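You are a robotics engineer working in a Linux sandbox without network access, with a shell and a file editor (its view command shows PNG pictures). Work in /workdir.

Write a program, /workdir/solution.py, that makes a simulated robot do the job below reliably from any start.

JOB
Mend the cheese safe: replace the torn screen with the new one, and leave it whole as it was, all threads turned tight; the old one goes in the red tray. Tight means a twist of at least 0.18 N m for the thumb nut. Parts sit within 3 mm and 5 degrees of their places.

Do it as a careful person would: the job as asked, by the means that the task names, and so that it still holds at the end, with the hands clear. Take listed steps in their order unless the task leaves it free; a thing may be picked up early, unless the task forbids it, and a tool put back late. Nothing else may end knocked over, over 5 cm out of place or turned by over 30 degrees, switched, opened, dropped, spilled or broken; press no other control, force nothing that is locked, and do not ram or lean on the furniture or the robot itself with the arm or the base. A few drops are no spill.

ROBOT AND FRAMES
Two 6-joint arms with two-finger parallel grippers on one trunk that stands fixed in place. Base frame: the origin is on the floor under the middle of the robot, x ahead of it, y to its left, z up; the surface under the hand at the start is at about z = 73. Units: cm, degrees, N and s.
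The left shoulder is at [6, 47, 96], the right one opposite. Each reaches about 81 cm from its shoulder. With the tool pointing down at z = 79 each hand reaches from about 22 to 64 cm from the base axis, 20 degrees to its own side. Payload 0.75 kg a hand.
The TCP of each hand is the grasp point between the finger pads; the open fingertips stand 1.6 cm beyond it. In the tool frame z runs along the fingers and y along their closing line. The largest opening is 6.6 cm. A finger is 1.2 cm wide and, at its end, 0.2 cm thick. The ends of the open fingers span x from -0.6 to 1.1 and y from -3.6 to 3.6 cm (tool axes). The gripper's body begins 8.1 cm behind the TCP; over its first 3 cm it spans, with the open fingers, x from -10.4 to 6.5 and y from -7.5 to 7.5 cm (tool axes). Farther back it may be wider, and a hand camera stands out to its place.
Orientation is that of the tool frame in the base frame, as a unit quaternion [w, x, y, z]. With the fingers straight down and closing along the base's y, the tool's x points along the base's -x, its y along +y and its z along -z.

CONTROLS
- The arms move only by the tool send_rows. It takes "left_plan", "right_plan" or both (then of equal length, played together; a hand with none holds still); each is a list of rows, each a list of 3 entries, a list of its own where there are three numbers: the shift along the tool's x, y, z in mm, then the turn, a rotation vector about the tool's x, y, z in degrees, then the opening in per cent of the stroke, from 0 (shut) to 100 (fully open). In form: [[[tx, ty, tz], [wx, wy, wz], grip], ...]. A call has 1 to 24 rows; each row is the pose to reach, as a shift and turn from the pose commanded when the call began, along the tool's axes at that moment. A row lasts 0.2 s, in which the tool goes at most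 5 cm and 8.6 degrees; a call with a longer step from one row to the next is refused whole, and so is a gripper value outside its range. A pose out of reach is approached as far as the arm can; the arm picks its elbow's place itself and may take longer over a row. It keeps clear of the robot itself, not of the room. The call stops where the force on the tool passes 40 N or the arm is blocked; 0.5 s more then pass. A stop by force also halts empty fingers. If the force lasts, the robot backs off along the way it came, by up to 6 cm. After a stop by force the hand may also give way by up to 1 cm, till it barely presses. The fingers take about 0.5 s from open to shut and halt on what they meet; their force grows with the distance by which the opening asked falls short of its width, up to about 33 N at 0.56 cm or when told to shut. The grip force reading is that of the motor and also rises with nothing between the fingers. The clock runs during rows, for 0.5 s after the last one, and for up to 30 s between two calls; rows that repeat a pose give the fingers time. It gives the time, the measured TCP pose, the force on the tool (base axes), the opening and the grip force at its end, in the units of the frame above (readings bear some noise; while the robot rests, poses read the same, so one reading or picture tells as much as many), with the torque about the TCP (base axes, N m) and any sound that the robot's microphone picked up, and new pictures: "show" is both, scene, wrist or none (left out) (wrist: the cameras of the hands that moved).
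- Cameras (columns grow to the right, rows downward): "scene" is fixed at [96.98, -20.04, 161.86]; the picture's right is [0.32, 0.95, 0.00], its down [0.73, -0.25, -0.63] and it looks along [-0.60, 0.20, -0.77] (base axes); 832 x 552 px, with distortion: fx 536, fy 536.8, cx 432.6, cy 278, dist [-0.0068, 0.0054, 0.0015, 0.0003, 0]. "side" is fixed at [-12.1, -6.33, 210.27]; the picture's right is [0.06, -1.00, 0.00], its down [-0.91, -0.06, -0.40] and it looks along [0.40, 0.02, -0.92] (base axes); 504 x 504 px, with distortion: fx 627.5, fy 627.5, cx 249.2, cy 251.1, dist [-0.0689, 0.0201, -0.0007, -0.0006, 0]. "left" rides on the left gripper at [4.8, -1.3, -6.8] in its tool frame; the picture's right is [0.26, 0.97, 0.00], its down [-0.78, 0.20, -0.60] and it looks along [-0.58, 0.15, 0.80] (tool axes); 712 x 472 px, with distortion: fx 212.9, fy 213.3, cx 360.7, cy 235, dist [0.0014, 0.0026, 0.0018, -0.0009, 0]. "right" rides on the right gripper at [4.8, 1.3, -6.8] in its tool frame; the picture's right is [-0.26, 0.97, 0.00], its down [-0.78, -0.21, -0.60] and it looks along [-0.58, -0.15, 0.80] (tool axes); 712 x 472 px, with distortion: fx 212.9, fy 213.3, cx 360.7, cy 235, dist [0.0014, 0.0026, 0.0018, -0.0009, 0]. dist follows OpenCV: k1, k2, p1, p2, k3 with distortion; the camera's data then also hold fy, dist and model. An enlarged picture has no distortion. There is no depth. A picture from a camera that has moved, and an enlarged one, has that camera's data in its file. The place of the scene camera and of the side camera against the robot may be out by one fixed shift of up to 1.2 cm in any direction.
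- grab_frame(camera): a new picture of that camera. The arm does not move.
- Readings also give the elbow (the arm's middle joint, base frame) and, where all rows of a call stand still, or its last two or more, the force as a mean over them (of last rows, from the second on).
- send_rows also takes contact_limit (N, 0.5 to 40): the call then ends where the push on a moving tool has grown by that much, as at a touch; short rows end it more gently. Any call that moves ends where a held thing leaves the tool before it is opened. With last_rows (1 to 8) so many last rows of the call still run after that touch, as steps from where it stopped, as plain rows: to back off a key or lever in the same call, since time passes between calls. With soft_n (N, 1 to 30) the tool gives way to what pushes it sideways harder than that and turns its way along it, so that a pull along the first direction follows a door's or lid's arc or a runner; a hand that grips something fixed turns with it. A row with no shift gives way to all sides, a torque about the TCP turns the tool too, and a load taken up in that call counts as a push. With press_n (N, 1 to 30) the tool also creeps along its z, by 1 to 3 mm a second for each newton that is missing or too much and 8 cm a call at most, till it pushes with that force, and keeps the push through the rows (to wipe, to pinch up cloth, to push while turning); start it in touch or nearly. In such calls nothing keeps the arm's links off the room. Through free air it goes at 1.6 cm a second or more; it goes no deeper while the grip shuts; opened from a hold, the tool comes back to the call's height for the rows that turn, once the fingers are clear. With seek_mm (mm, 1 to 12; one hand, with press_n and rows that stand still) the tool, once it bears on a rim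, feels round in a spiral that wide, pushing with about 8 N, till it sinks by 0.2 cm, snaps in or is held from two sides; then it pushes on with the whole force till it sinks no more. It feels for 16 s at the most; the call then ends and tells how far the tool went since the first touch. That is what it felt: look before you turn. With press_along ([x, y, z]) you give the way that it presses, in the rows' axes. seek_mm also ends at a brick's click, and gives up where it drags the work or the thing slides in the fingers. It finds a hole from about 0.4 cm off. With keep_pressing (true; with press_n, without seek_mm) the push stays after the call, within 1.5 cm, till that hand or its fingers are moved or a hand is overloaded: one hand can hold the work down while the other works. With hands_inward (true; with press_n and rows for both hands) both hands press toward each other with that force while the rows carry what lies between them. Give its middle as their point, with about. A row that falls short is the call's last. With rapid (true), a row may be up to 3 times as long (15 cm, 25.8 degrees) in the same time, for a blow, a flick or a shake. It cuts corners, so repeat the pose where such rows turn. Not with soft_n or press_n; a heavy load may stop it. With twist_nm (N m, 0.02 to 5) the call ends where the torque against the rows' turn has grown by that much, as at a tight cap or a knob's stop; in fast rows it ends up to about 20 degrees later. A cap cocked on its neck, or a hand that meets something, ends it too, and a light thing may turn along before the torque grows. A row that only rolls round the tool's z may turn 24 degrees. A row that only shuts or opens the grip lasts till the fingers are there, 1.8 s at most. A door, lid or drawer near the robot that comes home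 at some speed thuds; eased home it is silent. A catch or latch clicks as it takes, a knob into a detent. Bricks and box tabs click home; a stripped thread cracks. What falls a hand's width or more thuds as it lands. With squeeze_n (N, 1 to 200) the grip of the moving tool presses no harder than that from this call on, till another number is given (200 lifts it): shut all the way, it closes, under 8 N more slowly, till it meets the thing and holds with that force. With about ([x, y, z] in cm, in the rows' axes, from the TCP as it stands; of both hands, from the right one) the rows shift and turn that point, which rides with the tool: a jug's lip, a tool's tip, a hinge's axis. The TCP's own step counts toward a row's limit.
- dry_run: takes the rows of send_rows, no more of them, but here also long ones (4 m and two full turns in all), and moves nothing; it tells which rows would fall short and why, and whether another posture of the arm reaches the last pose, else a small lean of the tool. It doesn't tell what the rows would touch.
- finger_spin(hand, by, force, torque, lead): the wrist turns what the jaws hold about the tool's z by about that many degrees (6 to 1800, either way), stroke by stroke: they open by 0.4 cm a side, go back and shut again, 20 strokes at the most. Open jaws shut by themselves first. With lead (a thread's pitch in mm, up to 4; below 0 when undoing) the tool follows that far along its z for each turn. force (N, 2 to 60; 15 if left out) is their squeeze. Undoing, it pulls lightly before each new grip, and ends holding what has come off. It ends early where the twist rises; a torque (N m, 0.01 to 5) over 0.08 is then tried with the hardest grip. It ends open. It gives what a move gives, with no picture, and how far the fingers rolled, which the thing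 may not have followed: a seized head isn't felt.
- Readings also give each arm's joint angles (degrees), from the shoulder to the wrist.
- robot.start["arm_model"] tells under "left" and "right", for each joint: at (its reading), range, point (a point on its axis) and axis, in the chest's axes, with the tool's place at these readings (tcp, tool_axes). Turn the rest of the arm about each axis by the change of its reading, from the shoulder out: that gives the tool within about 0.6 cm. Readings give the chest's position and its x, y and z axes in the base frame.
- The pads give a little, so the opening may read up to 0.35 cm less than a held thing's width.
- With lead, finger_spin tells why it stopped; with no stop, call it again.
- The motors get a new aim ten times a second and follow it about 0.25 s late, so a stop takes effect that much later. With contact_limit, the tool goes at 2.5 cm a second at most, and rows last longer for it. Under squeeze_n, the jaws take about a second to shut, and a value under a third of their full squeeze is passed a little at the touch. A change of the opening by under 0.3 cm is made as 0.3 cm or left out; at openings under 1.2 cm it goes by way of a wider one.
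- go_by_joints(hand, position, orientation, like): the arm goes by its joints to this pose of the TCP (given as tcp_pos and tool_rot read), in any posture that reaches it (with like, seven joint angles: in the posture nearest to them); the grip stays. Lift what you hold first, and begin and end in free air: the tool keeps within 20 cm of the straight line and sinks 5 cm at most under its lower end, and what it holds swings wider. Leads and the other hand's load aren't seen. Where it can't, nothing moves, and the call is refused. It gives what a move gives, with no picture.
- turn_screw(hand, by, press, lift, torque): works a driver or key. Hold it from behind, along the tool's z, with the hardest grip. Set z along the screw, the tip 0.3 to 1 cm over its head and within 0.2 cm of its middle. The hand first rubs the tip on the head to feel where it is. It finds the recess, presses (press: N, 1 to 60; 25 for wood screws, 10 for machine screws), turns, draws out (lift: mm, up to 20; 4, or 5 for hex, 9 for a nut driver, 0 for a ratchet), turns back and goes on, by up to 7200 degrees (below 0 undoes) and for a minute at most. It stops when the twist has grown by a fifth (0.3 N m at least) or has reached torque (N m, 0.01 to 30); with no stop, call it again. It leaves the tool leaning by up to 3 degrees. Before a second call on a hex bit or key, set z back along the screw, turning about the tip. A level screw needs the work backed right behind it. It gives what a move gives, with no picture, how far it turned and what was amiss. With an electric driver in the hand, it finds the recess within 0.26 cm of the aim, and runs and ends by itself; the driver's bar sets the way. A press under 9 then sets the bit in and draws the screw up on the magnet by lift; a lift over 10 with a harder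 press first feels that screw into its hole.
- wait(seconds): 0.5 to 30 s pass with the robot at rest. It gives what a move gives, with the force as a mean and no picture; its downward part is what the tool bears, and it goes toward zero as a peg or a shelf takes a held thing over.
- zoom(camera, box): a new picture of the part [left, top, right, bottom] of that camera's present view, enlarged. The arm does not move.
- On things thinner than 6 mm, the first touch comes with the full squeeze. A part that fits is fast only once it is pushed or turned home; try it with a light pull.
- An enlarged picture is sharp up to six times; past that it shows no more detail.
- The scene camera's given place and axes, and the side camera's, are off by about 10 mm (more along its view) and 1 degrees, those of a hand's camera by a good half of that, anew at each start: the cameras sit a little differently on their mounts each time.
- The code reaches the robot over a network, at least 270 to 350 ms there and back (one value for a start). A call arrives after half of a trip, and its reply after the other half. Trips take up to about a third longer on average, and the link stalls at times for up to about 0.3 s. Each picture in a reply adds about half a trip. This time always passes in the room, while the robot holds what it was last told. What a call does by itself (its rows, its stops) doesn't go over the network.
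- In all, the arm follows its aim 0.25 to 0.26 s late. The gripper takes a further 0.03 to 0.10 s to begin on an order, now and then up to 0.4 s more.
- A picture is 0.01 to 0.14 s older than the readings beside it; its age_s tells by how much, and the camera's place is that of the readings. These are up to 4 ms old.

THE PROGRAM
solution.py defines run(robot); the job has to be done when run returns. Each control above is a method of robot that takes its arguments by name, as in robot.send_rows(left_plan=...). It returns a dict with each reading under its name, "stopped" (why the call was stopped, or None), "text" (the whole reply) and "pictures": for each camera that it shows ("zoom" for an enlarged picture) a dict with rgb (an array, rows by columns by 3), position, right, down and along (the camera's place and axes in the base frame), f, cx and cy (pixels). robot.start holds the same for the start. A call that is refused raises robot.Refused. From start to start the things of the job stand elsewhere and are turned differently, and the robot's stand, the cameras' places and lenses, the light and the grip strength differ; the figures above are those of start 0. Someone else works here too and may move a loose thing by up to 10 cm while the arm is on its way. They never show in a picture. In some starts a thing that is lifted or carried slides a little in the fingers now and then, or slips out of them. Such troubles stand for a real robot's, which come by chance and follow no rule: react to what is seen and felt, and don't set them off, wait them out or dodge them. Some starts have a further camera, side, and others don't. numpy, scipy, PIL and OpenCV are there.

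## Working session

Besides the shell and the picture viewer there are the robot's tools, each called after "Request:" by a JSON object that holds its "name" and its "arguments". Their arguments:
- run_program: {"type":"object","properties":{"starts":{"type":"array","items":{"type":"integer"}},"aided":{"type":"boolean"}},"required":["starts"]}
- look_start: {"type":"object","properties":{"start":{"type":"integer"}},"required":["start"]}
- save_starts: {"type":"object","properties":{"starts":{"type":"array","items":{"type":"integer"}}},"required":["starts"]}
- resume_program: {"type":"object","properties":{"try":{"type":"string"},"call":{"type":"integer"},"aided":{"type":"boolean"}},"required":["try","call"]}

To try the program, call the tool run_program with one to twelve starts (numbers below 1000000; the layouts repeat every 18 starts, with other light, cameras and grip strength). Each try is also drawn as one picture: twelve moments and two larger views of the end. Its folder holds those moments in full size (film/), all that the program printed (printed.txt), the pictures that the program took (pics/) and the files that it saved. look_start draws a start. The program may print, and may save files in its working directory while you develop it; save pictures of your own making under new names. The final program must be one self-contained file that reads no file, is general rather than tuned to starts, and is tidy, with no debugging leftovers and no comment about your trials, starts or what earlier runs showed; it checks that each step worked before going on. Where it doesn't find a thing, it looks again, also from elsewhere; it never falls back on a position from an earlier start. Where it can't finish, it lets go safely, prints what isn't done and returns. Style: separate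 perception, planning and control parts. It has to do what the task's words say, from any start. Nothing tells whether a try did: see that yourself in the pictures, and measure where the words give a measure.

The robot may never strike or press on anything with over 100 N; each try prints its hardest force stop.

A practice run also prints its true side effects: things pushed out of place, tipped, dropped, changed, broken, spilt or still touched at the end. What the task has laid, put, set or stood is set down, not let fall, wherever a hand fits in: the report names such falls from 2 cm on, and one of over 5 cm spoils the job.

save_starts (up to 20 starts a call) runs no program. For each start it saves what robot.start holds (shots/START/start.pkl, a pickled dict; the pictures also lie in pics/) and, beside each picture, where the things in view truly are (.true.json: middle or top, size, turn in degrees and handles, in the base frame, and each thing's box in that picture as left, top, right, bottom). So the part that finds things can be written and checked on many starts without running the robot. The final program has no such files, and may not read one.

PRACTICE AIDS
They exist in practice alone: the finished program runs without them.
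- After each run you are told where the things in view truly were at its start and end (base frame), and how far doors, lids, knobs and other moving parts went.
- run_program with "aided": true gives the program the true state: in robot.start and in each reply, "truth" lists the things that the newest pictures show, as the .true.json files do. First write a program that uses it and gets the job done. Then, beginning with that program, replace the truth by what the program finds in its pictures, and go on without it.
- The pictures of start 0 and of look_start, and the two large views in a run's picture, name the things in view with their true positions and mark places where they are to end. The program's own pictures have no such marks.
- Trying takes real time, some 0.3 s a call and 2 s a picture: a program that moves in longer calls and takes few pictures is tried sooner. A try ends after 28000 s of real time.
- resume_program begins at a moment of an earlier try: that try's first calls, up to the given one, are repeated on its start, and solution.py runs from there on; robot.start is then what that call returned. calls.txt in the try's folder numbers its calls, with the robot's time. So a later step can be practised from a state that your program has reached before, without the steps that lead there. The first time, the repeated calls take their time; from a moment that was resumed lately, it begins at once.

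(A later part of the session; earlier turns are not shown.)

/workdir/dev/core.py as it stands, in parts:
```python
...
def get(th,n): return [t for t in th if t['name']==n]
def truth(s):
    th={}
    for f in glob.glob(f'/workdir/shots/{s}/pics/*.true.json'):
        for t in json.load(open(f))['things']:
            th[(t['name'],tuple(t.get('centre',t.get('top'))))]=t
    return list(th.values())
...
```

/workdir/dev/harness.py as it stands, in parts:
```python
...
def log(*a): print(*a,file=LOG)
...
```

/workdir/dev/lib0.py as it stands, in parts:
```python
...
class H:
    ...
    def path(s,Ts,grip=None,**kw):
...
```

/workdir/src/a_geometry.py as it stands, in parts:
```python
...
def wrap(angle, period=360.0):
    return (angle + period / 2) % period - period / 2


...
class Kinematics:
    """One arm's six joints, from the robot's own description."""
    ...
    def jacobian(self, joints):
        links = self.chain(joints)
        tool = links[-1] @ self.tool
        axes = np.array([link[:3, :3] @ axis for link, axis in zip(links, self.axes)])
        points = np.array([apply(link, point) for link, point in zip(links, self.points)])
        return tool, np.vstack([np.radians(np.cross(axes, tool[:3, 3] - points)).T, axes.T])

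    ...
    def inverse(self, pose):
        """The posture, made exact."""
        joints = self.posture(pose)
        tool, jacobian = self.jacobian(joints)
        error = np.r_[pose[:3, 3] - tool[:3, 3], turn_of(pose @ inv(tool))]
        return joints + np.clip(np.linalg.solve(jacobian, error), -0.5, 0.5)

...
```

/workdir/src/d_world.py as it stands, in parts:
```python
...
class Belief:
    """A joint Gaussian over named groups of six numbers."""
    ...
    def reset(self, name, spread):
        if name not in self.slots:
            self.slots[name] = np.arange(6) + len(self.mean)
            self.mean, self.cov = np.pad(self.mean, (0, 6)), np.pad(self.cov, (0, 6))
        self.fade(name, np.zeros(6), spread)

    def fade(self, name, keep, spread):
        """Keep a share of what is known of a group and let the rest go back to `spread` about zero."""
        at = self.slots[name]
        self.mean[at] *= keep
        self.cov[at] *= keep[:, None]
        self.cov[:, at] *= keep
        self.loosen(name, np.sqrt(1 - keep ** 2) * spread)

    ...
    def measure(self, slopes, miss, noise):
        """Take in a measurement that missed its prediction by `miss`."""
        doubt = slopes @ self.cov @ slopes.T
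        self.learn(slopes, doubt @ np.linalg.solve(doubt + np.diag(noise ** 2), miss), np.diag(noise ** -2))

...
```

```bash
cd /workdir; cat dev/old_control.py dev/harness.py dev/ex.py dev/core.py
```

```text
# ======================================================================== control

class Arm:
    """Moves one hand to true poses, making up for the joints' offsets and their friction."""
    STICK = np.array([0.2, 0.55, 0.4, 0.25, 0.15, 0.25])
    STROKE = 6.6

    def __init__(self, robot, world, side):
        self.robot, self.world, self.side, self.kinematics = robot, world, side, world.arms[side]
        self.command = self.kinematics.tool
        self.sag = np.array([0.05, 0.2, 0.1, 0, 0.1, 0.1])
        self.lead = np.zeros(6)
        self.grip = 100.0
        self.take_in(robot.start)

    def take_in(self, reply):
        self.reply = reply
        joints = np.array(self.reading("joint angles"))[Kinematics.JOINTS]
        self.world.moved_to(self.side, self.kinematics.refined(joints, self.reading("tcp_pos")))
        self.world.openings[self.side] = self.opening

    def reading(self, name):
        return np.array(self.reply[f"{self.side}_{name}"])

    @property
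    def pose(self):
        return self.world.pose(self.side)

    @property
    def joints(self):
        return self.world.joints[self.side]

    @property
    def aim(self):
        return self.kinematics.inverse(self.command, self.joints)

    @property
    def opening(self):
        return float(self.reading("opening"))

    def joints_for(self, pose, near=None):
        """The readings that the joints give when the hand truly is at `pose`."""
        offsets = self.world.offsets(self.side)
        return self.kinematics.inverse(pose, (self.joints if near is None else near) + offsets) - offsets

    def send(self, commands, grips=None, **options):
        """Play commanded poses as rows. Returns why the robot stopped, or None."""
        grips = [self.grip] * len(commands) if grips is None else grips
        for first in range(0, len(commands), 24):
            batch = list(zip(commands, grips))[first:first + 24]
            steps = [step_of(inv(self.command) @ command) for command, _ in batch]
            rows = [[(10 * step[:3]).tolist(), step[3:].tolist(), float(grip)]
                    for step, (_, grip) in zip(steps, batch)]
            self.take_in(self.robot.send_rows(**{self.side + "_plan": rows}, **options))
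            self.command, self.grip = batch[-1]
            if self.reply["stopped"]:
                self.command, self.lead = self.kinematics.forward(self.joints - self.sag), np.zeros(6)
                return self.reply["stopped"]
        return None

    def commands_for(self, poses, widest=8.4):
        """The commands that take the hand through true poses, each joint led by what it sticks."""
        commands, joints, last = [], self.joints, self.command
        for pose in poses:
            ahead = self.joints_for(pose, joints)
            self.lead = np.clip(self.lead + 8 * self.STICK * (ahead - joints), -self.STICK, self.STICK)
            command, joints = self.kinematics.forward(ahead + self.lead - self.sag), ahead
            step = step_of(inv(last) @ command)
            count = int(max(norm(step[:3]) / 4.8, norm(step[3:]) / widest)) + 1
            commands += [blend(last, command, (k + 1) / count) for k in range(count)]
            last = command
        return commands

    def follow(self, poses, **options):
        return self.send(self.commands_for(poses), **options)

    def line_to(self, pose, pace=2.5):
        start = self.pose
        step = step_of(inv(start) @ pose)
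        count = int(max(norm(step[:3]) / pace, norm(step[3:]) / 6.8)) + 1
        return [blend(start, pose, (k + 1) / count) for k in range(count)]

    def go(self, pose, pace=2.5, **options):
        """A straight move, at `pace` cm a row at the most."""
        stopped = self.follow(self.line_to(pose, pace), **options)
        if stopped:
            raise Trouble(f"the {self.side} arm was stopped: {stopped}")

    def settle(self, pose, across=0.06, upright=0.1, rounds=6):
        """Correct what friction has left of a move through free air. Returns the error that remains."""
        for round_ in range(rounds + 1):
            error = pose[:3, 3] - self.pose[:3, 3]
            turn = norm(turn_of(pose @ inv(self.pose)))
            if round_ == rounds or (norm(error[:2]) < across and abs(error[2]) < upright and turn < 0.7):
                return error
            short = self.joints_for(pose) - self.joints
            lead = np.where(abs(short) > 0.05, np.sign(short) * self.STICK, self.lead)
            aim = self.aim + 0.9 * short * (abs(short) > 0.05) + 0.6 * (lead - self.lead)
            self.lead = lead
            self.send([self.kinematics.forward(aim)])
            self.sag += 0.25 * (self.joints - aim + self.lead - self.sag)

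    def set_grip(self, opening, squeeze=None):
        options = {} if squeeze is None else {"squeeze_n": squeeze}
        self.send([self.command], [min(100.0, 100 * opening / self.STROKE)], **options)

    def look(self):
        return self.world.picture(self.side, self.robot.grab_frame(camera=self.side)["pictures"][self.side])


"development only: logging, checkpoints, truth"
import core,time,os,pickle,copy,sys
from core import *
LOG=open('log.txt','a',buffering=1)
def log(*a): print(*a,file=LOG)
class Tap:
    "counts calls and keeps the newest truth"
    def __init__(s,robot):
        s._r=robot; s.start=robot.start; s.Refused=robot.Refused; s.n=0; s.truth=robot.start.get('truth'); s.t=robot.start.get('time_s',0); s.t0=time.time()
    def __getattr__(s,name):
        if name.startswith('_'): raise AttributeError(name)
        f=getattr(s._r,name)
        def call(**kw):
            s.n+=1; r=f(**kw)
            if r.get('truth'): s.truth=r['truth']
            s.t=r.get('time_s',s.t)
            extra={k:v for k,v in r.items() if not k.startswith(('left','right','chest')) and k not in('text','truth','pictures','time_s','arm_model','taken') and v and name!='zoom'}
            if extra: log(f'  !! call {s.n} {name}',extra)
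            return r
        return call
    def __reduce__(s): return (type(None),())
    def tr(s,*names): return ' '.join(f"[{t['name']} {t.get('centre')} {t['yaw']} {t.get('tilt')}]" for t in s.truth or [] if t['name'] in names)
last=[None]; K=[0]; SAVE=[False]
def _trace(*a): last[0]=a
def _seen(p,n,f,st,su):
    log(f'     see {p.camera} {n} {f.share:.2f} {f.count} {st} chi {su:.1f}')
    if SAVE[0]:
        line=visible_outline(p,SAVE[1](n),f.pose,()); a=last[0]
        p.dbg=draw(p,apply(a[1],a[2].points),a[3],im=getattr(p,'dbg',None))
        if not hasattr(p,'k'): K[0]+=1; p.k=K[0]
        cv2.imwrite(f'dbg_{p.k:03d}_{p.camera}.jpg',p.dbg[...,::-1])
core.TRACE=_trace; core.SEEN=_seen
def rep(A,tag=''):
    log(f"{tag} n{A.robot.n} t{A.robot.t} P{A.pose[:3,3]} F{A.reading('force')} Tq{A.reading('wrist_torque')} o{A.opening} g{A.reading('grip_force')} q{A.joints}")

def ck(name,robot,*objs):
    pickle.dump((robot.n,objs),open(f'ck_{name}.pkl','wb')); log('ck',name,robot.n)
def unck(robot,path):
    n,objs=pickle.load(open('/workdir/runs/'+path+'.pkl','rb')); robot.n=n
    for o in objs:
        if hasattr(o,'robot'): o.robot=robot
    return objs
def views(A,centre):
    d=centre-A.kinematics.shoulder; az=heading(d); out=[]
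    for dy,lean,roll,dist in ((0,20,0,16),(35,25,60,14),(0,10,130,13),(-35,25,0,14),(0,15,-70,13),(0,15,-130,13),(0,35,0,15)):
        for more in range(0,40,3):
            R=pointing(az+dy,lean+more)@rot_z(roll); T=frame(R,centre-R[:,2]*dist)
            if A.kinematics.stretch(T)<57.5 and T[2,3]>centre[2]+8: out.append(T); break
    return out
def calibrate(robot):
    W=World(robot.start)
    L,R=Arm(robot,W,'left'),Arm(robot,W,'right')
    S=safe_frame(get(robot.truth,'cheese safe')[0]); S[2,3]=0
    W.put('safe','table',S,(1.5,1.5,0,0,0,2),SHUT_SAFE)
    for A,O,sg in((R,L,-1),(L,R,1)):
        O.go(frame(pointing(0,10),[30,-sg*38,108]),4)
        for k,T in enumerate(views(A,apply(W.pose('safe'),[0,0,ROOF_TOP]))):
            A.go(T,4); p=A.look()
            if k==0:
                g=np.array([[x,y,16.2] for x in range(-5,6) for y in range(-5,6)]); W.balance(p,p.project(apply(W.within(A.side+' camera','safe'),g)))
            if k in(0,3): W.observe(p,A.side)
            W.observe(p,'safe',search=k<3)
    W.things['safe']=W.things['safe']._replace(solids=moved(ROOF,shift(z=POST_TOP)))
    for i in(0,1): W.put(f'nut{i}','safe',shift(*STUDS[i],ROOF_TOP),(.03,.03,.02,0,0,0),NUT)
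    ck('cal',robot,W,L,R)
    return W,L,R

_send=Arm.send
def _logged(A,commands,grips=None,**o):
    q0=A.joints.copy(); r=_send(A,commands,grips,**o)
    with open('arm.pkl','ab') as f: pickle.dump(dict(n=A.robot.n,side=A.side,q0=q0,cmds=commands,q=A.joints.copy(),aim=A.aim,lead=A.lead.copy(),sag=A.sag.copy(),opening=A.opening,grip=A.grip,F=A.reading('force'),T=A.reading('wrist_torque'),o=o,stopped=r),f)
    return r
Arm.send=_logged
from harness import *
def plan(A,c):
    az=heading(c-A.kinematics.shoulder); best=[]
    for lean in range(0,38,6):
        half=max((h for h in range(0,151,2) if A.kinematics.stretch(frame(pointing(az+h,lean),c))<59.3),default=0)
        best.append((half-0.3*lean,lean,half))
    return az,*max(best)[1:]
def nutgrip(yaw,lean,p,deep=0.7):
    s,c=np.sin(np.radians(lean)),np.cos(np.radians(lean)); ax=0.25*lean/35
    return frame(pointing(yaw,lean),p+[0,0,1.1])@shift(-ax,0,-(FINGER_END-(deep-(0.78-ax)*s)/c))
def strokes(robot,W,A,name,turns,steer=.45):
    home=W.pose(name)[:3,3]; sg=np.sign(turns)
    az,lean,half=plan(A,home+[0,0,2]); log(A.side,az,lean,half); half*=sg
    def at(yaw,p,up=0): return nutgrip(yaw,lean,p+[0,0,up],0.7+min(0.3,max(0,W.within('safe',name)[2,3]-ROOF_TOP)))
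    def see(tag):
        W.belief.loosen('safe',(.15,.15,0,0,0,1)); W.belief.loosen(name,(0,0,.03,0,0,0)); p=W.picture(A.side,A.reply['pictures'][A.side]); W.observe(p,'safe'); W.observe(p,name)
        log(tag,'nut',W.within('safe',name)[:3,3],'off home',W.pose(name)[:3,3]-home,robot.tr('thumb nut','cheese safe'))
    A.grip=60; N=lambda:W.pose(name)[:3,3]
    A.go(at(az-half,N(),6),show='wrist'); see('above')
    A.go(at(az-half,N()),1,show='wrist')
    pace,opt=(20,dict(rapid=True)) if lean==0 else (8,{}); n=int(np.ceil(2*abs(half)/pace)); total=0; k=0
    while 1:
        see(f'stroke {k} turned {total}'); k+=1
        T=at(az-half,N()); e=inv(T)@A.pose; log('   err',step_of(e))
        if norm(e[:3,3])>.25: log('   settle',A.settle(T,.15,.2,3))
        p0=N(); d=(home-p0)*[1,1,0]; d=d*min(1,steer/max(norm(d),1e-6)); up=np.array([0,0,.1*2*half/360])
        ch=A.command; cs=A.commands_for([at(az-half+2*half*(i+1)/n,p0+up*(i+1)/n+d*min(1,3*(i+1)/n)) for i in range(n)],pace+4*(lean==0)+.4)
        A.send([ch]+cs+[cs[-1]],[0]*(len(cs)+2),squeeze_n=20,**opt); rep(A,'   turned'); total+=2*half
        if abs(total)>=360*abs(turns): return
        ch=A.command; cs=A.commands_for([at(az+half-2*half*(i+1)/n,N()) for i in range(n)],pace+4*(lean==0)+.4)
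        A.send([ch]+cs,[60]*(len(cs)+1),show='wrist',**opt)
def up(A,h,pace=1,**o): A.go(shift(z=h)@A.pose,pace,**o)
def lower(A,h,limit=5,step=.15):
    P=A.pose; r=A.follow([shift(z=-step*(i+1))@P for i in range(int(round(h/step)))],contact_limit=limit); rep(A,f'lowered {r} by {P[2,3]-A.pose[2,3]:.2f}')
def shot(robot,A,tag,box=(250,100,470,320)):
    r=robot.grab_frame(camera=A.side)['pictures'][A.side]; z=robot.zoom(camera=A.side,box=list(box))['pictures']['zoom'] if box else None
    pickle.dump((A.world,r,z,robot.truth),open(f'shot_{tag}.pkl','wb')); cv2.imwrite(f'shot_{tag}.jpg',r['rgb'][...,::-1])
    if box: cv2.imwrite(f'zoom_{tag}.jpg',z['rgb'][...,::-1])
    return A.world.picture(A.side,r)
import glob,pickle,json,sys,os
TRACE=lambda *a:None
SEEN=lambda *a:None
for _f in sorted(glob.glob('/workdir/src/[a-z]_*.py')): exec(compile(open(_f).read(),_f,'exec'),globals())
np.set_printoptions(precision=2,suppress=True,linewidth=200)
def get(th,n): return [t for t in th if t['name']==n]
def truth(s):
    th={}
    for f in glob.glob(f'/workdir/shots/{s}/pics/*.true.json'):
        for t in json.load(open(f))['things']:
            th[(t['name'],tuple(t.get('centre',t.get('top'))))]=t
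    return list(th.values())
def safe_frame(t): return frame(rot_z(t['yaw']+90),[t['centre'][0],t['centre'][1],73])
def rpose(r,h):
    q=r[h+'_tool_rot']; return frame(Rotation.from_quat([q[1],q[2],q[3],q[0]]).as_matrix(),r[h+'_tcp_pos'])
def draw(pic,pts,good=None,k=1,im=None):
    if im is None: im=cv2.resize(pic.rgb,None,fx=k,fy=k,interpolation=cv2.INTER_CUBIC)
    for j,p in enumerate(pic.project(pts)):
        if abs(p).max()<5000: cv2.circle(im,tuple(int(round(v*16)) for v in (p+.5)*k-.5),13,(0,255,0) if good is None or good[j] else (255,0,255),-1,cv2.LINE_AA,4)
    return im
def sheet(ims,cols,out='/tmp/m.png'):
    h=max(i.shape[0] for i in ims); w=max(i.shape[1] for i in ims); W=np.zeros((h*((len(ims)+cols-1)//cols),w*cols,3),np.uint8)
    for i,im in enumerate(ims): W[(i//cols)*h:(i//cols)*h+im.shape[0],(i%cols)*w:(i%cols)*w+im.shape[1]]=im
    cv2.imwrite(out,W[...,::-1])

def loadpic(run,n,cam):
    d=json.load(open(f'/workdir/runs/{run}/pics/{n:03d}_{cam}.json')); d['rgb']=cv2.imread(f'/workdir/runs/{run}/pics/{n:03d}_{cam}.png')[...,::-1].copy(); return d
```

View /workdir/start0/pics/000_scene.png

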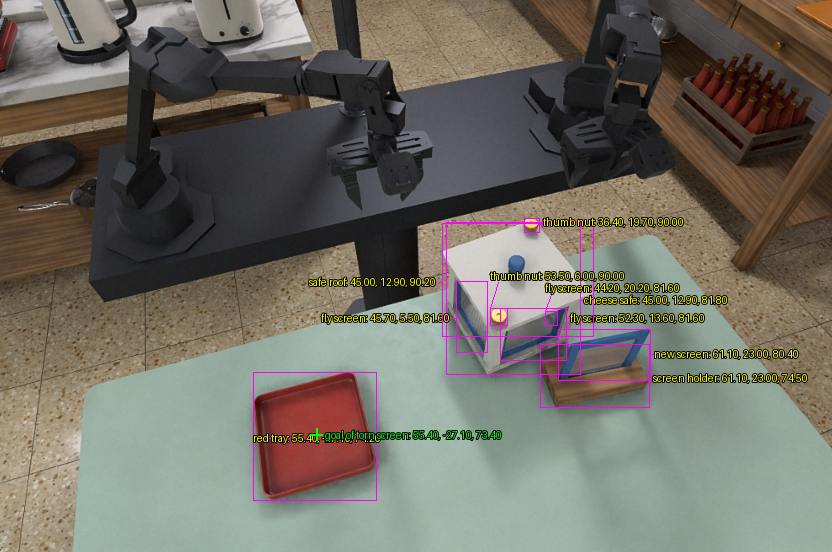

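```bash
cd /workdir; cat solution.py; cat dev/t17.py; ls runs/009_start0 runs/010_start0; cat shots/0/pics/000_scene.true.json | head -c 3000; echo; cat mont.py; cat dev/short.py
```

```text
import sys; sys.path.insert(0,'/workdir/dev')
from ex import *
def run(robot):
    robot=Tap(robot); W=World(robot.start); rg=np.random.default_rng(1)
    L,R=Arm(robot,W,'left'),Arm(robot,W,'right'); R.go(frame(pointing(0,10),[30,-38,108]),4); A=L
    for k in range(32):
        while 1:
            az=rg.uniform(-60,-10); d=rg.uniform(35,66); P=A.kinematics.shoulder+rot_z(az)@[d,0,0]; P[2]=rg.uniform(99,104)
            lean=rg.choice([0,0,25,35]); T=frame(pointing(az+rg.uniform(-1,1)*(140 if lean==0 else 55),lean),P)
            if A.kinematics.stretch(T)<59.3: break
        q0=A.joints; q1=A.kinematics.inverse(T,[-az,20,80,0,80,0]); n=int(max(abs(q1-q0).max()/5,1))+1
        if abs(q1[5])>170 or abs(q1[3])>90: continue
        A.follow([A.kinematics.forward(q0+(q1-q0)*(i+1)/n) for i in range(n)])
        A.send([A.command]*2)
        T=shift(z=-2)@T; A.go(T,.7)
        A.settle(T,.01,.01,3)
from core import *
import time
st=pickle.load(open('/workdir/shots/0/start.pkl','rb'))
for h in('left','right'):
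    K=Kinematics(st,h); rg=np.random.default_rng(0); e=[]
    for _ in range(200):
        q=rg.uniform([-80,-30,20,-100,12,-170],[80,60,130,100,110,170]); T=K.forward(q)
        if (apply(T,K.wrist)-K.shoulder)@rot(K.axes[0]*q[0])@[1,0,0]>5: e.append([abs(K.posture(T)-q).max(),abs(K.inverse(T)-q).max()])
    print(np.max(e,0),len(e),K.sag(K.home))
ims=[]
for s in range(18):
    st=pickle.load(open(f'/workdir/shots/{s}/start.pkl','rb')); th=truth(s); W=World(st); t0=time.time()
    sv=[Survey(W,W.picture(c,d)) for c,d in st['pictures'].items()]
    S=safe_frame(get(th,'cheese safe')[0]); N=safe_frame((get(th,'new screen')+get(th,'screen holder'))[0]); t=get(th,'scrap tray')[0]; T=frame(rot_z(t['yaw']),t['top'])
    ok=(GRID[...,0]>20)&(GRID[...,0]<85)&(abs(GRID[...,1])<62); far=ok&(norm(GRID-S[:2,3],axis=-1)>13); line=f'{s:2d}'
    for sh,P,al,per in((SHUT_SAFE,S,ok,180),(FULL_HOLDER,N,far,180),(TRAY,T,far,90)):
        line+=' ||'
        for v in sv:
            sc,p=v.best_place(sh,al); line+=f' {v.picture.camera[:2]}{sc:.2f}/{norm(p[:2,3]-P[:2,3]):.0f}/{abs(wrap(heading(p[:,0])-heading(P[:,0]),per)):.0f}'
    print(line,f'{time.time()-t0:.1f}s')
    b=bare_table(sv); ims.append(cv2.resize(cv2.applyColorMap(np.uint8(np.clip(b*18+60*(b>0),0,255)),cv2.COLORMAP_VIRIDIS)[::-1,::-1,::-1],None,fx=1.5,fy=1.5))
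sheet(ims,6)
runs/009_start0:
arm.pkl
calls.txt
ck_in.pkl
ck_knob.pkl
ck_n0.pkl
ck_n1.pkl
ck_roof.pkl
dbg_001_left.jpg
dbg_002_left.jpg
dbg_003_left.jpg
dbg_004_left.jpg
dbg_005_left.jpg
dbg_006_left.jpg
dbg_007_left.jpg
dbg_008_left.jpg
dbg_009_left.jpg
dbg_010_left.jpg
dbg_011_left.jpg
dbg_012_left.jpg
dbg_013_left.jpg
dbg_014_left.jpg
dbg_015_left.jpg
dbg_016_left.jpg
dbg_017_left.jpg
dbg_018_left.jpg
dbg_019_left.jpg
dbg_020_left.jpg
dbg_021_left.jpg
dbg_022_left.jpg
dbg_023_left.jpg
dbg_024_left.jpg
dbg_025_left.jpg
dbg_026_left.jpg
film
film.png
log.txt
pics
printed.txt
shot_in0.jpg
shot_in0.pkl
shot_in1.jpg
shot_in1.pkl
shot_in2.jpg
shot_in2.pkl
shot_in3.jpg
shot_in3.pkl
shot_in4.jpg
shot_in4.pkl
shot_in5.jpg
shot_in5.pkl
shot_knob0.jpg
shot_knob0.pkl
shot_knob8.jpg
shot_knob8.pkl
shot_nut0_down.jpg
shot_nut0_down.pkl
shot_nut0_lifted.jpg
shot_nut0_lifted.pkl
shot_nut0_low.jpg
shot_nut0_low.pkl
shot_nut0_stud.jpg
shot_nut0_stud.pkl
shot_nut1_down.jpg
shot_nut1_down.pkl
shot_nut1_lifted.jpg
shot_nut1_lifted.pkl
shot_nut1_low.jpg
shot_nut1_low.pkl
shot_nut1_stud.jpg
shot_nut1_stud.pkl
shot_roofdown.jpg
shot_roofdown.pkl
shot_roofup.jpg
shot_roofup.pkl
solution.py
zoom_in0.jpg
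zoom_in1.jpg
zoom_in2.jpg
zoom_in3.jpg
zoom_in4.jpg
zoom_in5.jpg
zoom_knob0.jpg
zoom_knob8.jpg
zoom_nut0_down.jpg
zoom_nut0_lifted.jpg
zoom_nut0_low.jpg
zoom_nut0_stud.jpg
zoom_nut1_down.jpg
zoom_nut1_lifted.jpg
zoom_nut1_low.jpg
zoom_nut1_stud.jpg

runs/010_start0:
arm.pkl
calls.txt
film
film.png
log.txt
pics
printed.txt
solution.py
{"time_s": 0.0, "things": [{"name": "cheese safe", "centre": [45.0, 12.9, 81.8], "size": [17.6, 17.6, 17.6], "yaw": -84.0, "tilt": 0, "foot_top_z": [73.0, 90.6], "box": [446, 222, 580, 374]}, {"name": "new screen", "centre": [61.1, 23.0, 80.4], "size": [13.7, 0.7, 12.9], "yaw": -96.0, "tilt": 0, "foot_top_z": [74.0, 86.9], "box": [558, 329, 650, 380]}, {"name": "fly screen", "centre": [45.7, 5.5, 81.6], "size": [13.7, 0.7, 12.9], "yaw": 6.0, "tilt": 0, "foot_top_z": [75.2, 88.1], "box": [456, 281, 487, 352]}, {"name": "fly screen", "centre": [52.3, 13.6, 81.6], "size": [13.7, 0.7, 12.9], "yaw": -84.0, "tilt": 0, "foot_top_z": [75.2, 88.1], "box": [500, 308, 566, 360]}, {"name": "fly screen", "centre": [44.2, 20.2, 81.6], "size": [13.7, 0.7, 12.9], "yaw": 6.0, "tilt": 0, "foot_top_z": [75.2, 88.1], "box": [545, 311, 557, 325]}, {"name": "safe roof", "centre": [45.0, 12.9, 90.2], "size": [19.2, 19.2, 4.0], "yaw": -84.0, "tilt": 0, "foot_top_z": [88.2, 92.2], "handles": [[45.0, 12.9, 91.4]], "box": [442, 223, 593, 336]}, {"name": "thumb nut", "centre": [36.4, 19.7, 90.0], "size": [2.6, 2.6, 1.6], "yaw": -84.0, "tilt": 0, "foot_top_z": [89.2, 90.8], "box": [524, 218, 539, 232]}, {"name": "thumb nut", "centre": [53.5, 6.0, 90.0], "size": [2.6, 2.6, 1.6], "yaw": -84.0, "tilt": 0, "foot_top_z": [89.2, 90.8], "box": [490, 308, 507, 325]}, {"name": "torn screen", "centre": [37.6, 12.1, 81.6], "size": [13.7, 0.7, 12.9], "yaw": -84.0, "tilt": 0, "foot_top_z":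 [75.2, 88.1]}, {"name": "scrap tray", "top": [55.4, -27.1, 73.4], "size": [17.4, 17.4], "yaw": 88.0}, {"name": "screen holder", "centre": [61.1, 23.0, 74.5], "size": [17.0, 8.0, 3.0], "yaw": -96.0, "tilt": 0, "foot_top_z": [73.0, 76.0], "box": [540, 344, 649, 407]}, {"name": "red tray", "centre": [55.4, -27.1, 74.2], "size": [18.0, 18.0, 2.5], "yaw": 88.0, "tilt": 0, "foot_top_z": [73.0, 75.5], "box": [253, 372, 376, 500]}]}
import sys
from PIL import Image, ImageDraw
def mont(files,out,cols=2,w=712):
    ims=[Image.open(f).convert('RGB') for f in files]
    ims=[im.resize((w,int(im.height*w/im.width))) if im.width>w else im for im in ims]
    h=max(i.height for i in ims)
    W=Image.new('RGB',(w*cols,h*((len(ims)+cols-1)//cols)))
    for i,im in enumerate(ims):
        ImageDraw.Draw(im).text((3,3),files[i].split('/')[-1],fill=(255,255,0))
        W.paste(im,((i%cols)*w,(i//cols)*h))
    W.save(out)
if __name__=='__main__':
    mont(sys.argv[3:],'/tmp/m.png',int(sys.argv[1]),int(sys.argv[2]))
import sys,re
for l in open(sys.argv[1]):
    if l.startswith(('     see','ck')): continue
    l=re.sub(r'\s+',' ',l.rstrip()).replace('cheese safe','S').replace('thumb nut','N').replace('[ ','[')
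    print(l[:int(sys.argv[2]) if len(sys.argv)>2 else 200])
```

```bash
cd /workdir; python3 mont.py 2 712 runs/009_start0/shot_in0.jpg runs/009_start0/shot_in1.jpg runs/009_start0/shot_in2.jpg runs/009_start0/shot_in3.jpg runs/009_start0/shot_in4.jpg runs/009_start0/shot_roofup.jpg; cat runs/009_start0/solution.py; python3 - <<'E'
import sys; sys.path.insert(0,'dev')
from core import *
for s in range(18):
    th=truth(s); st=pickle.load(open(f'/workdir/shots/{s}/start.pkl','rb'))
    S=get(th,'cheese safe')[0]; N=(get(th,'new screen')+get(th,'screen holder'))[0]; t=get(th,'scrap tray')[0]
    print(s,'safe',S['centre'][:2],wrap(S['yaw']+90),'new',N['centre'][:2],wrap(N['yaw']+90),'tray',t['top'][:2],t['yaw'],list(st['pictures']),st['left_tcp_pos'],st['right_tcp_pos'], sorted({t['name'] for t in th}-{'cheese safe','new screen','fly screen','safe roof','thumb nut','torn screen','scrap tray','screen holder','red tray'}))
E
```

```text
import sys; sys.path.insert(0,'/workdir/dev')
from ex import *
def run(robot):
    robot=Tap(robot); W,L,R=unck(robot,'008_start0/ck_h16'); SAVE[:]=[True,W.solids]; A=L
    def park(name,xy,lean):
        W.put(name,'left',W.within('left',name),(.1,.1,.1,1,1,0)); h=W.pose(name)[2,3]
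        up(A,1.5,.3); rep(A,'lifted'); p=shot(robot,A,name+'_lifted'); W.observe(p,name); W.observe(p,'safe'); log(robot.tr('thumb nut','cheese safe'))
        up(A,4); p=shot(robot,A,name+'_stud')
        T=frame(pointing(0,lean)); T[:3,3]=np.r_[xy,73.8]-(T@W.within('left',name))[:3,3]
        A.go(shift(z=20)@T); A.go(T); shot(robot,A,name+'_low'); log(robot.tr('thumb nut'),W.pose(name)[:3,3]); lower(A,1.8); A.set_grip(4.5); shot(robot,A,name+'_down'); log(robot.tr('thumb nut'),W.pose(name)[:3,3])
        W.put(name,'table',shift(*xy,0),(.3,.3,0,0,0,0)); up(A,22,3)
    park('nut0',(60,39),0); ck('n0',robot,W,L,R)
    strokes(robot,W,A,'nut1',6.7); park('nut1',(63,48),36); ck('n1',robot,W,L,R)
    p=A.look(); S=W.pose('safe'); A.grip=80
    K=lambda h:frame(pointing(heading(W.pose('safe')[:3,0])-45),apply(W.pose('safe'),[0,0,18.8+h]))
    A.go(K(8)); W.belief.loosen('safe',(.3,.3,0,0,0,2)); W.observe(shot(robot,A,'knob8'),'safe'); A.go(K(0),1); W.observe(shot(robot,A,'knob0'),'safe'); log(A.settle(K(0)))
    A.set_grip(0,30); rep(A,'knob'); ck('knob',robot,W,L,R); G=inv(A.pose)@W.pose('safe')@shift(z=POST_TOP)
    up(A,4,.4); rep(A,'roof up'); shot(robot,A,'roofup',None); log(robot.tr('safe roof','cheese safe')); robot.zoom(camera='scene',box=[420,170,620,370])
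    T=frame(rot_z(0),[44,42,73.8])@inv(G); A.go(shift(z=19)@T); A.go(T); rep(A); A.look(); log(robot.tr('safe roof')); lower(A,2); A.set_grip(5); up(A,5); shot(robot,A,'roofdown',None); log(robot.tr('safe roof')); up(A,22,3); ck('roof',robot,W,L,R)
    S=W.pose('safe'); y=heading(S[:3,0])
    for k,(c,yaw,lean,roll) in enumerate((((0,0,24),-45,0,0),((-7.4,4,19),-45,0,0),((-9,0,19),-90,0,0),((-7,-7,18),-45,0,0),((-7,0,20),0,0,180),((0,0,20),-45,0,90))):
        A.go(frame(pointing(y+yaw,lean)@rot_z(np.clip(roll,-120,120)),apply(S,c))); shot(robot,A,f'in{k}',(200,60,520,380))
    robot.zoom(camera='scene',box=[420,190,620,390]); ck('in',robot,W,L,R)
0 safe [45.0, 12.9] 6.0 new [61.1, 23.0] -6.0 tray [55.4, -27.1] 88.0 ['scene', 'right', 'left', 'side'] [41.45, 26.15, 103.51] [34.42, -7.3, 103.33] []
1 safe [47.0, 7.0] 3.0 new [54.6, 33.5] 4.0 tray [57.3, -19.4] -68.0 ['scene', 'right', 'left', 'side'] [30.82, 17.39, 107.2] [27.63, -8.28, 105.91] []
2 safe [43.8, -1.4] -2.0 new [56.6, 30.7] -8.0 tray [45.5, -25.1] -88.0 ['scene', 'right', 'left', 'side'] [33.82, 10.19, 103.43] [31.32, -16.36, 103.58] []
3 safe [45.1, -0.1] -19.0 new [57.4, 27.0] -32.0 tray [58.2, -24.0] -99.0 ['scene', 'right', 'left', 'side'] [33.16, 12.27, 103.48] [35.88, -21.32, 103.57] []
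4 safe [40.3, 8.0] -6.0 new [56.4, 15.2] 2.0 tray [53.0, -28.4] -106.0 ['scene', 'right', 'left', 'side'] [26.43, 11.82, 106.43] [33.62, -10.64, 103.42] []
5 safe [45.6, 6.7] -16.0 new [63.8, 23.2] 3.0 tray [49.9, -25.6] -113.0 ['scene', 'right', 'left', 'side'] [25.93, 12.9, 108.52] [34.25, -8.06, 103.43] []
6 safe [40.5, 6.7] 9.0 new [58.5, 30.3] -5.0 tray [57.5, -24.1] -86.0 ['scene', 'right', 'left', 'side'] [30.05, 18.79, 111.18] [34.16, -8.53, 103.42] []
7 safe [42.9, 3.6] 21.0 new [50.7, 31.7] 16.0 tray [46.3, -22.8] -103.0 ['scene', 'right', 'left', 'side'] [32.56, 13.82, 103.47] [26.72, -11.04, 106.5] []
8 safe [40.0, -1.0] -25.0 new [46.1, 29.5] -20.0 tray [36.9, -25.9] -108.0 ['scene', 'right', 'left', 'side'] [33.05, 12.66, 103.48] [32.48, -13.89, 103.52] []
9 safe [34.1, -3.8] 10.0 new [49.1, 26.8] 5.0 tray [35.7, -29.1] -100.0 ['scene', 'right', 'left', 'side'] [28.73, 3.53, 107.86] [34.98, -22.88, 103.57] []
10 safe [41.8, 6.5] -35.0 new [52.7, 31.2] 33.0 tray [54.5, -22.3] -68.0 ['scene', 'right', 'left', 'side'] [26.06, 12.75, 109.99] [27.82, -7.6, 109.35] []
11 safe [40.9, 3.5] -24.0 new [48.1, 31.0] -5.0 tray [40.4, -23.4] -89.0 ['scene', 'right', 'left', 'side'] [26.9, 10.76, 109.1] [26.03, -12.51, 108.07] []
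12 safe [33.2, 11.8] 50.0 new [38.4, 32.1] 35.0 tray [67.0, -16.8] -49.0 ['scene', 'right', 'left', 'side'] [37.81, 30.94, 108.76] [28.33, -5.41, 106.88] []
13 safe [42.1, 2.7] 13.0 new [47.4, 26.5] -7.0 tray [41.8, -23.9] -112.0 ['scene', 'right', 'left', 'side'] [33.05, 12.49, 103.49] [31.55, -15.91, 103.54] []
14 safe [39.7, 8.4] 54.0 new [28.4, 30.8] 53.0 tray [64.8, -14.4] -43.0 ['scene', 'right', 'left', 'side'] [30.06, 18.88, 110.49] [34.4, -7.33, 103.39] []
15 safe [43.1, 0.8] -27.0 new [52.3, 30.4] 14.0 tray [56.2, -24.7] -80.0 ['scene', 'right', 'left', 'side'] [32.56, 13.84, 103.46] [32.39, -14.19, 105.8] []
16 safe [42.5, 11.1] 34.0 new [52.7, 38.9] 25.0 tray [43.6, -19.1] -126.0 ['scene', 'right', 'left', 'side'] [28.64, 20.97, 111.56] [28.22, -5.92, 107.47] []
17 safe [41.4, 2.9] 9.0 new [58.4, 5.9] -3.0 tray [48.0, -38.8] 128.0 ['scene', 'right', 'left', 'side'] [26.62, 11.53, 108.47] [30.48, -18.1, 112.71] []
```

View /tmp/m.png

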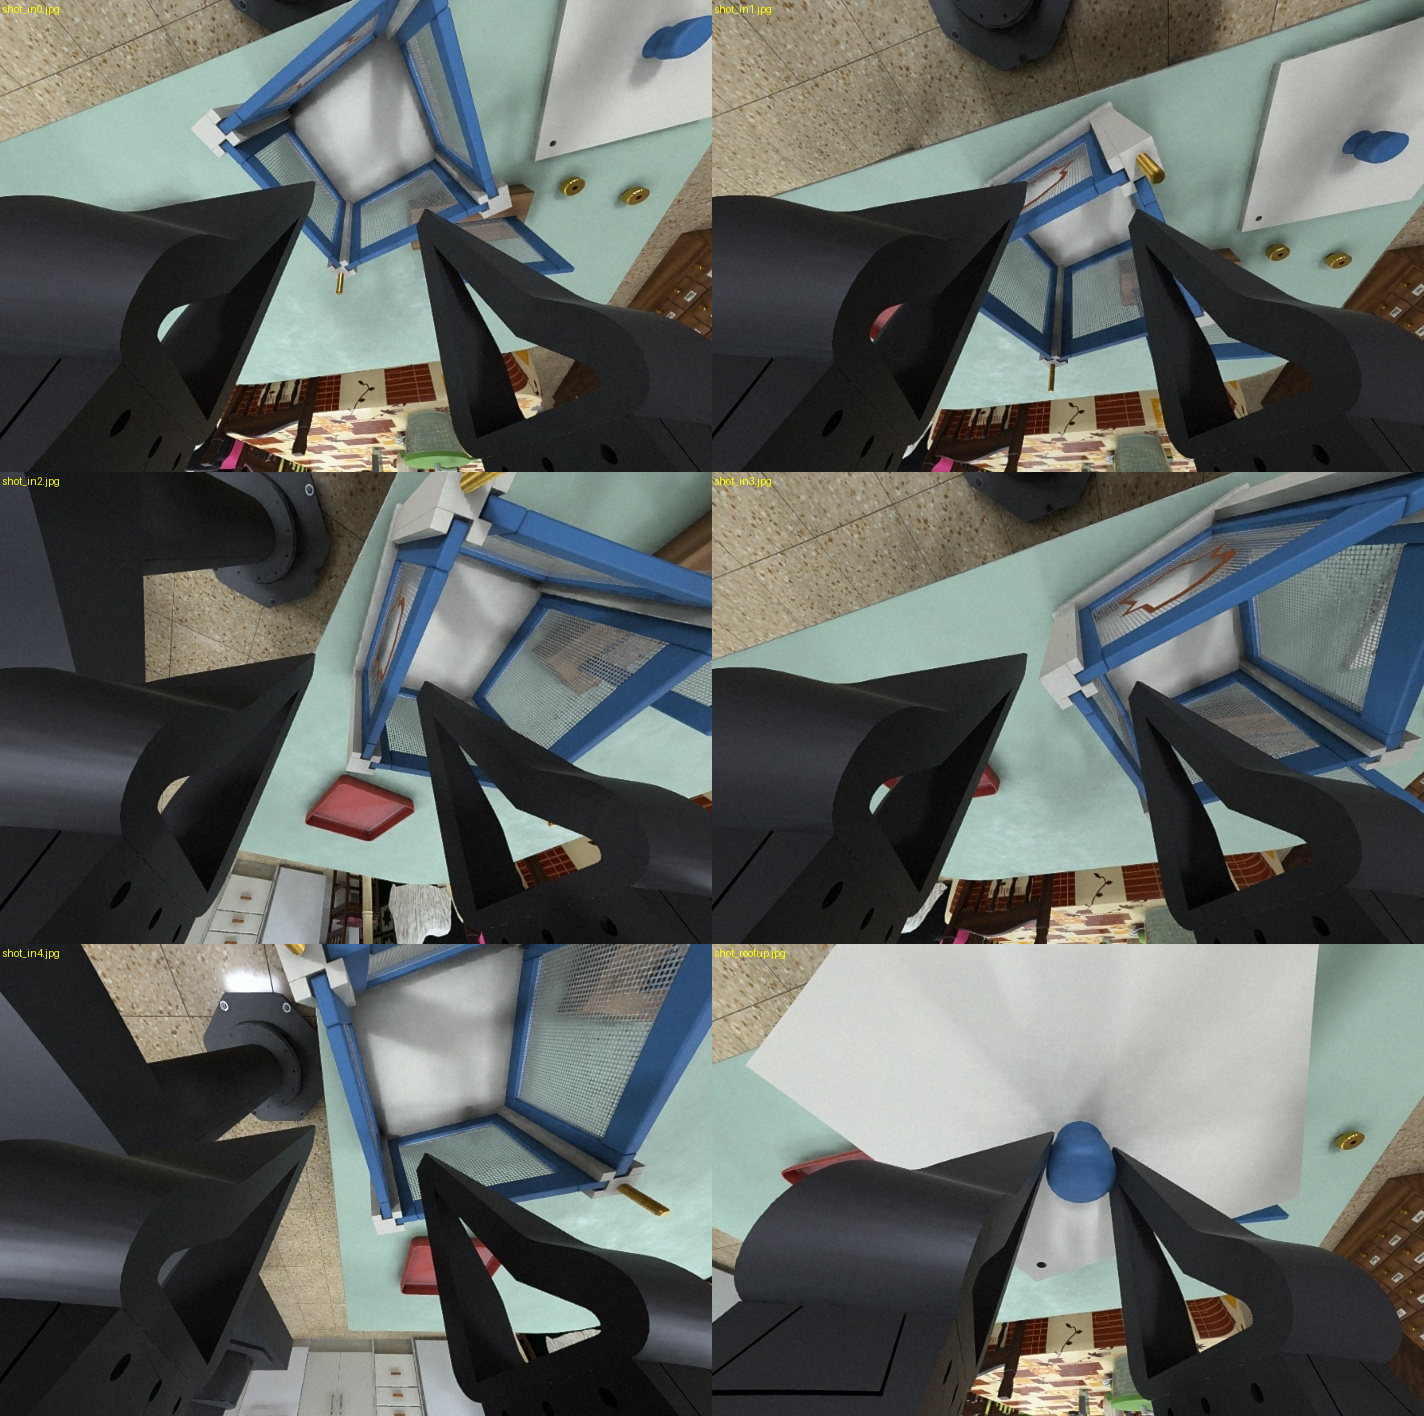

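```bash
cd /workdir; cat dev/t16.py; cat > dev/t18.py <<'E'
from core import *
from scipy.optimize import minimize
def load(run):
    out=[]
    with open(f'/workdir/runs/{run}/arm.pkl','rb') as f:
        while 1:
            try: out.append(pickle.load(f))
            except EOFError: return out
STICK=np.array([0.2,0.7,0.48,0.11,0.1,0.26])
D=[]
for s in(0,1,2):
    st=pickle.load(open(f'/workdir/shots/{s}/start.pkl','rb')); K=Kinematics(st,'left'); d=[r for r in load(f'010_start{s}') if r['side']=='left']
    for r in d: r['aims']=np.array([K.inverse(c) for c in r['cmds']]); r['T'],r['J']=K.jacobian(r['q']); r['s']=K.sag(r['q']); r['ss']=[K.sag(a) for a in r['aims']]
    D.append((K,d))
def skew(v): return np.cross(np.eye(3),v)
def ev(p,show=False):
    sb,ss,Lb,nz,nz2,fs=np.exp(p); errs={'long':[],'mid':[],'small':[]}
    for K,d in D:
        B=Belief(); B.reset('b',sb*np.ones(6)); B.reset('s',ss*STICK); B.reset('e',(.4,.4,1,.8,.8,.5)); piv=K.tool[:3,3]
        for i,r in enumerate(d):
            G=np.eye(6); G[:3,3:]=-skew(r['T'][:3,3]-piv)*np.pi/180; H=np.linalg.solve(r['J'],G)
            mv=abs(r['q']-r['q0']).max(); keep=np.exp(-mv/Lb)*np.ones(6); B.fade('b',keep,sb*np.ones(6)); B.fade('s',keep**fs,ss*STICK)
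            b,s,e=B.mean[:6],STICK+B.mean[6:12],B.mean[12:]; q=r['q0'].copy(); sg=np.zeros(6)
            for a,g in zip(r['aims'],r['ss']):
                c=a+g+b+H@e; n=np.clip(q,c-s,c+s); sg=np.where(n!=q,np.sign(n-q),sg); q=n
            err=(r['J']@(r['q']-q))[:3]; kind='long' if mv>6 else 'mid' if mv>1.2 else 'small'
            if i>6 and mv>0.02: errs[kind].append(err)
            dq=r['q']-r['q0']; sg=np.where(sg==0,np.sign(dq),sg); moved_=abs(dq)>0.03
            pred=r['aims'][-1]+r['ss'][-1]+b+H@e-sg*s
            B.measure(np.hstack([np.eye(6),-np.diag(sg),H]),np.where(moved_,r['q']-pred,0),np.where(moved_,np.where(abs(dq)>4,nz,nz2),5))
    if show:
        for k,v in errs.items(): v=np.array(v); print(k,len(v),'rms xy',np.sqrt((v[:,:2]**2).sum(1).mean()).round(3),'med',np.median(norm(v[:,:2],axis=1)).round(3),'z',np.sqrt((v[:,2]**2).mean()).round(3))
    return sum(norm(np.array(v),axis=1).mean() for v in errs.values())
p=np.log([.2,.25,40,.15,.08,.3]); ev(p,1)
r=minimize(ev,p,method='Nelder-Mead',options=dict(maxfev=150,initial_simplex=np.vstack([p,p+np.eye(6)*.7]))); print(np.exp(r.x)); ev(r.x,1)
K,d=D[0]
for r in d[20:44]: print(len(r['cmds']),'dq',r['q']-r['q0'],' q-aim-sag',r['q']-r['aims'][-1]-r['s'])
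E
cd dev; python3 t18.py
```

```text
from core import *
import harness
n,(W,L,R)=pickle.load(open('/workdir/runs/009_start0/ck_in.pkl','rb'))
d=loadpic('009_start0',290,'zoom'); p=Picture('scene',d)
T=inv(p.pose)@L.pose; print('eye in tool',inv(T)[:3,3])
print([np.mean([norm(np.subtract(*[t['centre'][:2] for t in get(truth(s),'thumb nut')]))/2**1.5 for s in range(18) if len(get(truth(s),'thumb nut'))==2])])
ims=[]
for y0 in (0,):
    k=36; U,V=np.meshgrid(np.arange(-16,12,1/k),np.arange(-16,6,1/k))
    px=p.project(apply(T,np.stack([U,0*U+y0,V],-1).reshape(-1,3))).reshape(*U.shape,2).astype(np.float32)
    im=cv2.remap(p.rgb,px[...,0],px[...,1],cv2.INTER_CUBIC); im=(255*(im/255.)**.6).astype(np.uint8); o=im.copy()
    for a in range(-16,12,2): cv2.line(o,((a+16)*k,0),((a+16)*k,9999),(255,255,0),1); cv2.putText(o,str(a),((a+16)*k+2,12),0,.5,(255,0,0),2)
    for a in range(-16,6,2): cv2.line(o,(0,(a+16)*k),(9999,(a+16)*k),(255,255,0),1); cv2.putText(o,str(a),(2,(a+16)*k-2),0,.5,(255,0,0),2)
    ims.append(cv2.addWeighted(im,.5,o,.5,0))
sheet(ims,1)
long 91 rms xy 0.19 med 0.121 z 0.199
mid 104 rms xy 0.098 med 0.088 z 0.183
small 360 rms xy 0.086 med 0.063 z 0.107
[0.23 0.19 8.7  0.19 0.2  0.23]
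long 91 rms xy 0.172 med 0.112 z 0.172
mid 104 rms xy 0.085 med 0.071 z 0.141
small 360 rms xy 0.078 med 0.059 z 0.094
3 dq [-0.05  0.38  3.32 -0.52 -3.47 -0.2 ]  q-aim-sag [-0.08 -1.44 -0.82 -0.35 -0.13  0.11]
1 dq [0.06 0.05 0.02 0.43 0.74 0.1 ]  q-aim-sag [-0.29 -1.38 -0.12 -0.4  -0.12 -0.27]
1 dq [ 0.12  0.12 -0.27 -0.23 -0.28  0.1 ]  q-aim-sag [-0.27 -1.27 -0.18 -0.13 -0.12 -0.28]
1 dq [ 0.03 -0.   -0.36 -0.09  0.65 -0.  ]  q-aim-sag [-0.24 -0.49 -0.54 -0.21  0.21 -0.28]
5 dq [  5.14 -13.47  11.42   0.02   1.7   23.  ]  q-aim-sag [ 0.01 -0.24 -0.83 -0.46 -0.31 -0.21]
2 dq [ 0.12  0.01  0.01 -0.09  0.2   0.3 ]  q-aim-sag [ 0.13 -0.23 -0.82 -0.55 -0.11  0.09]
3 dq [-0.06  0.04  3.62  0.17 -4.11  0.  ]  q-aim-sag [ 0.47 -1.54 -0.67 -0.66 -0.2   0.58]
1 dq [-0.11  0.24  0.04 -0.    0.38 -0.1 ]  q-aim-sag [ 0.6  -1.53  0.23 -0.67 -0.47  0.75]
1 dq [-0.18  0.27 -0.76  0.01  0.54 -0.2 ]  q-aim-sag [ 0.56 -1.26 -0.11 -0.66 -0.06  0.72]
1 dq [-0.01  0.01 -0.11 -0.01 -0.01  0.  ]  q-aim-sag [ 0.55 -0.35 -0.97 -0.66  0.46  0.72]
21 dq [  -3.41   -7.17    4.14   -0.01    2.51 -103.1 ]  q-aim-sag [ 0.63 -0.39 -0.5  -0.5  -0.35  0.85]
2 dq [-0.04 -0.02  0.05  0.03 -0.02 -0.1 ]  q-aim-sag [ 0.6  -0.41 -0.44 -0.47 -0.37  0.75]
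3 dq [-0.26  0.29  3.19  0.07 -3.7  -0.2 ]  q-aim-sag [ 0.34 -1.49 -0.72 -0.29 -0.03  0.55]
1 dq [ 0.03  0.27  0.   -0.18  0.36  0.  ]  q-aim-sag [ 0.06 -1.44 -0.06 -0.16 -0.19  0.54]
1 dq [-0.01  0.12 -0.05 -0.    0.08 -0.  ]  q-aim-sag [ 0.05 -1.31  0.07 -0.52 -0.11  0.54]
1 dq [-0.03 -0.02 -0.23  0.28 -0.01 -0.1 ]  q-aim-sag [-0.03 -0.54 -0.03 -0.29  0.11  0.44]
32 dq [-10.87  33.17 -49.61 -19.48   1.25 158.5 ]  q-aim-sag [ 0.31 -0.87 -1.54  0.06  0.74 -0.73]
2 dq [ 0.    0.28 -0.51 -0.    0.2   0.  ]  q-aim-sag [ 0.31 -0.59 -2.05  0.05  0.94 -0.73]
3 dq [-0.03 -0.34  5.35 -0.11 -4.12  1.6 ]  q-aim-sag [ 0.09  1.14 -3.13  0.15  1.5  -0.7 ]
1 dq [ 0.02 -2.19  2.96 -0.6  -1.95  0.7 ]  q-aim-sag [-0.15  0.6  -2.16 -0.07  0.8  -0.67]
1 dq [ 0.01 -0.08  0.13  0.31  0.22  0.1 ]  q-aim-sag [-0.26 -0.48 -0.88 -0.22  0.35 -0.57]
1 dq [ 0.04 -0.02 -0.83 -0.02  0.38 -0.  ]  q-aim-sag [-0.32 -0.9  -0.92  0.18  0.43 -0.21]
10 dq [ 23.09  -5.16   4.18  19.23  17.06 -13.3 ]  q-aim-sag [ 0.18  0.22 -1.41 -0.91  0.5   0.52]
2 dq [ 0.02 -0.04  0.02  0.01  0.04 -0.  ]  q-aim-sag [ 0.2   0.18 -1.39 -0.9   0.55  0.52]
```

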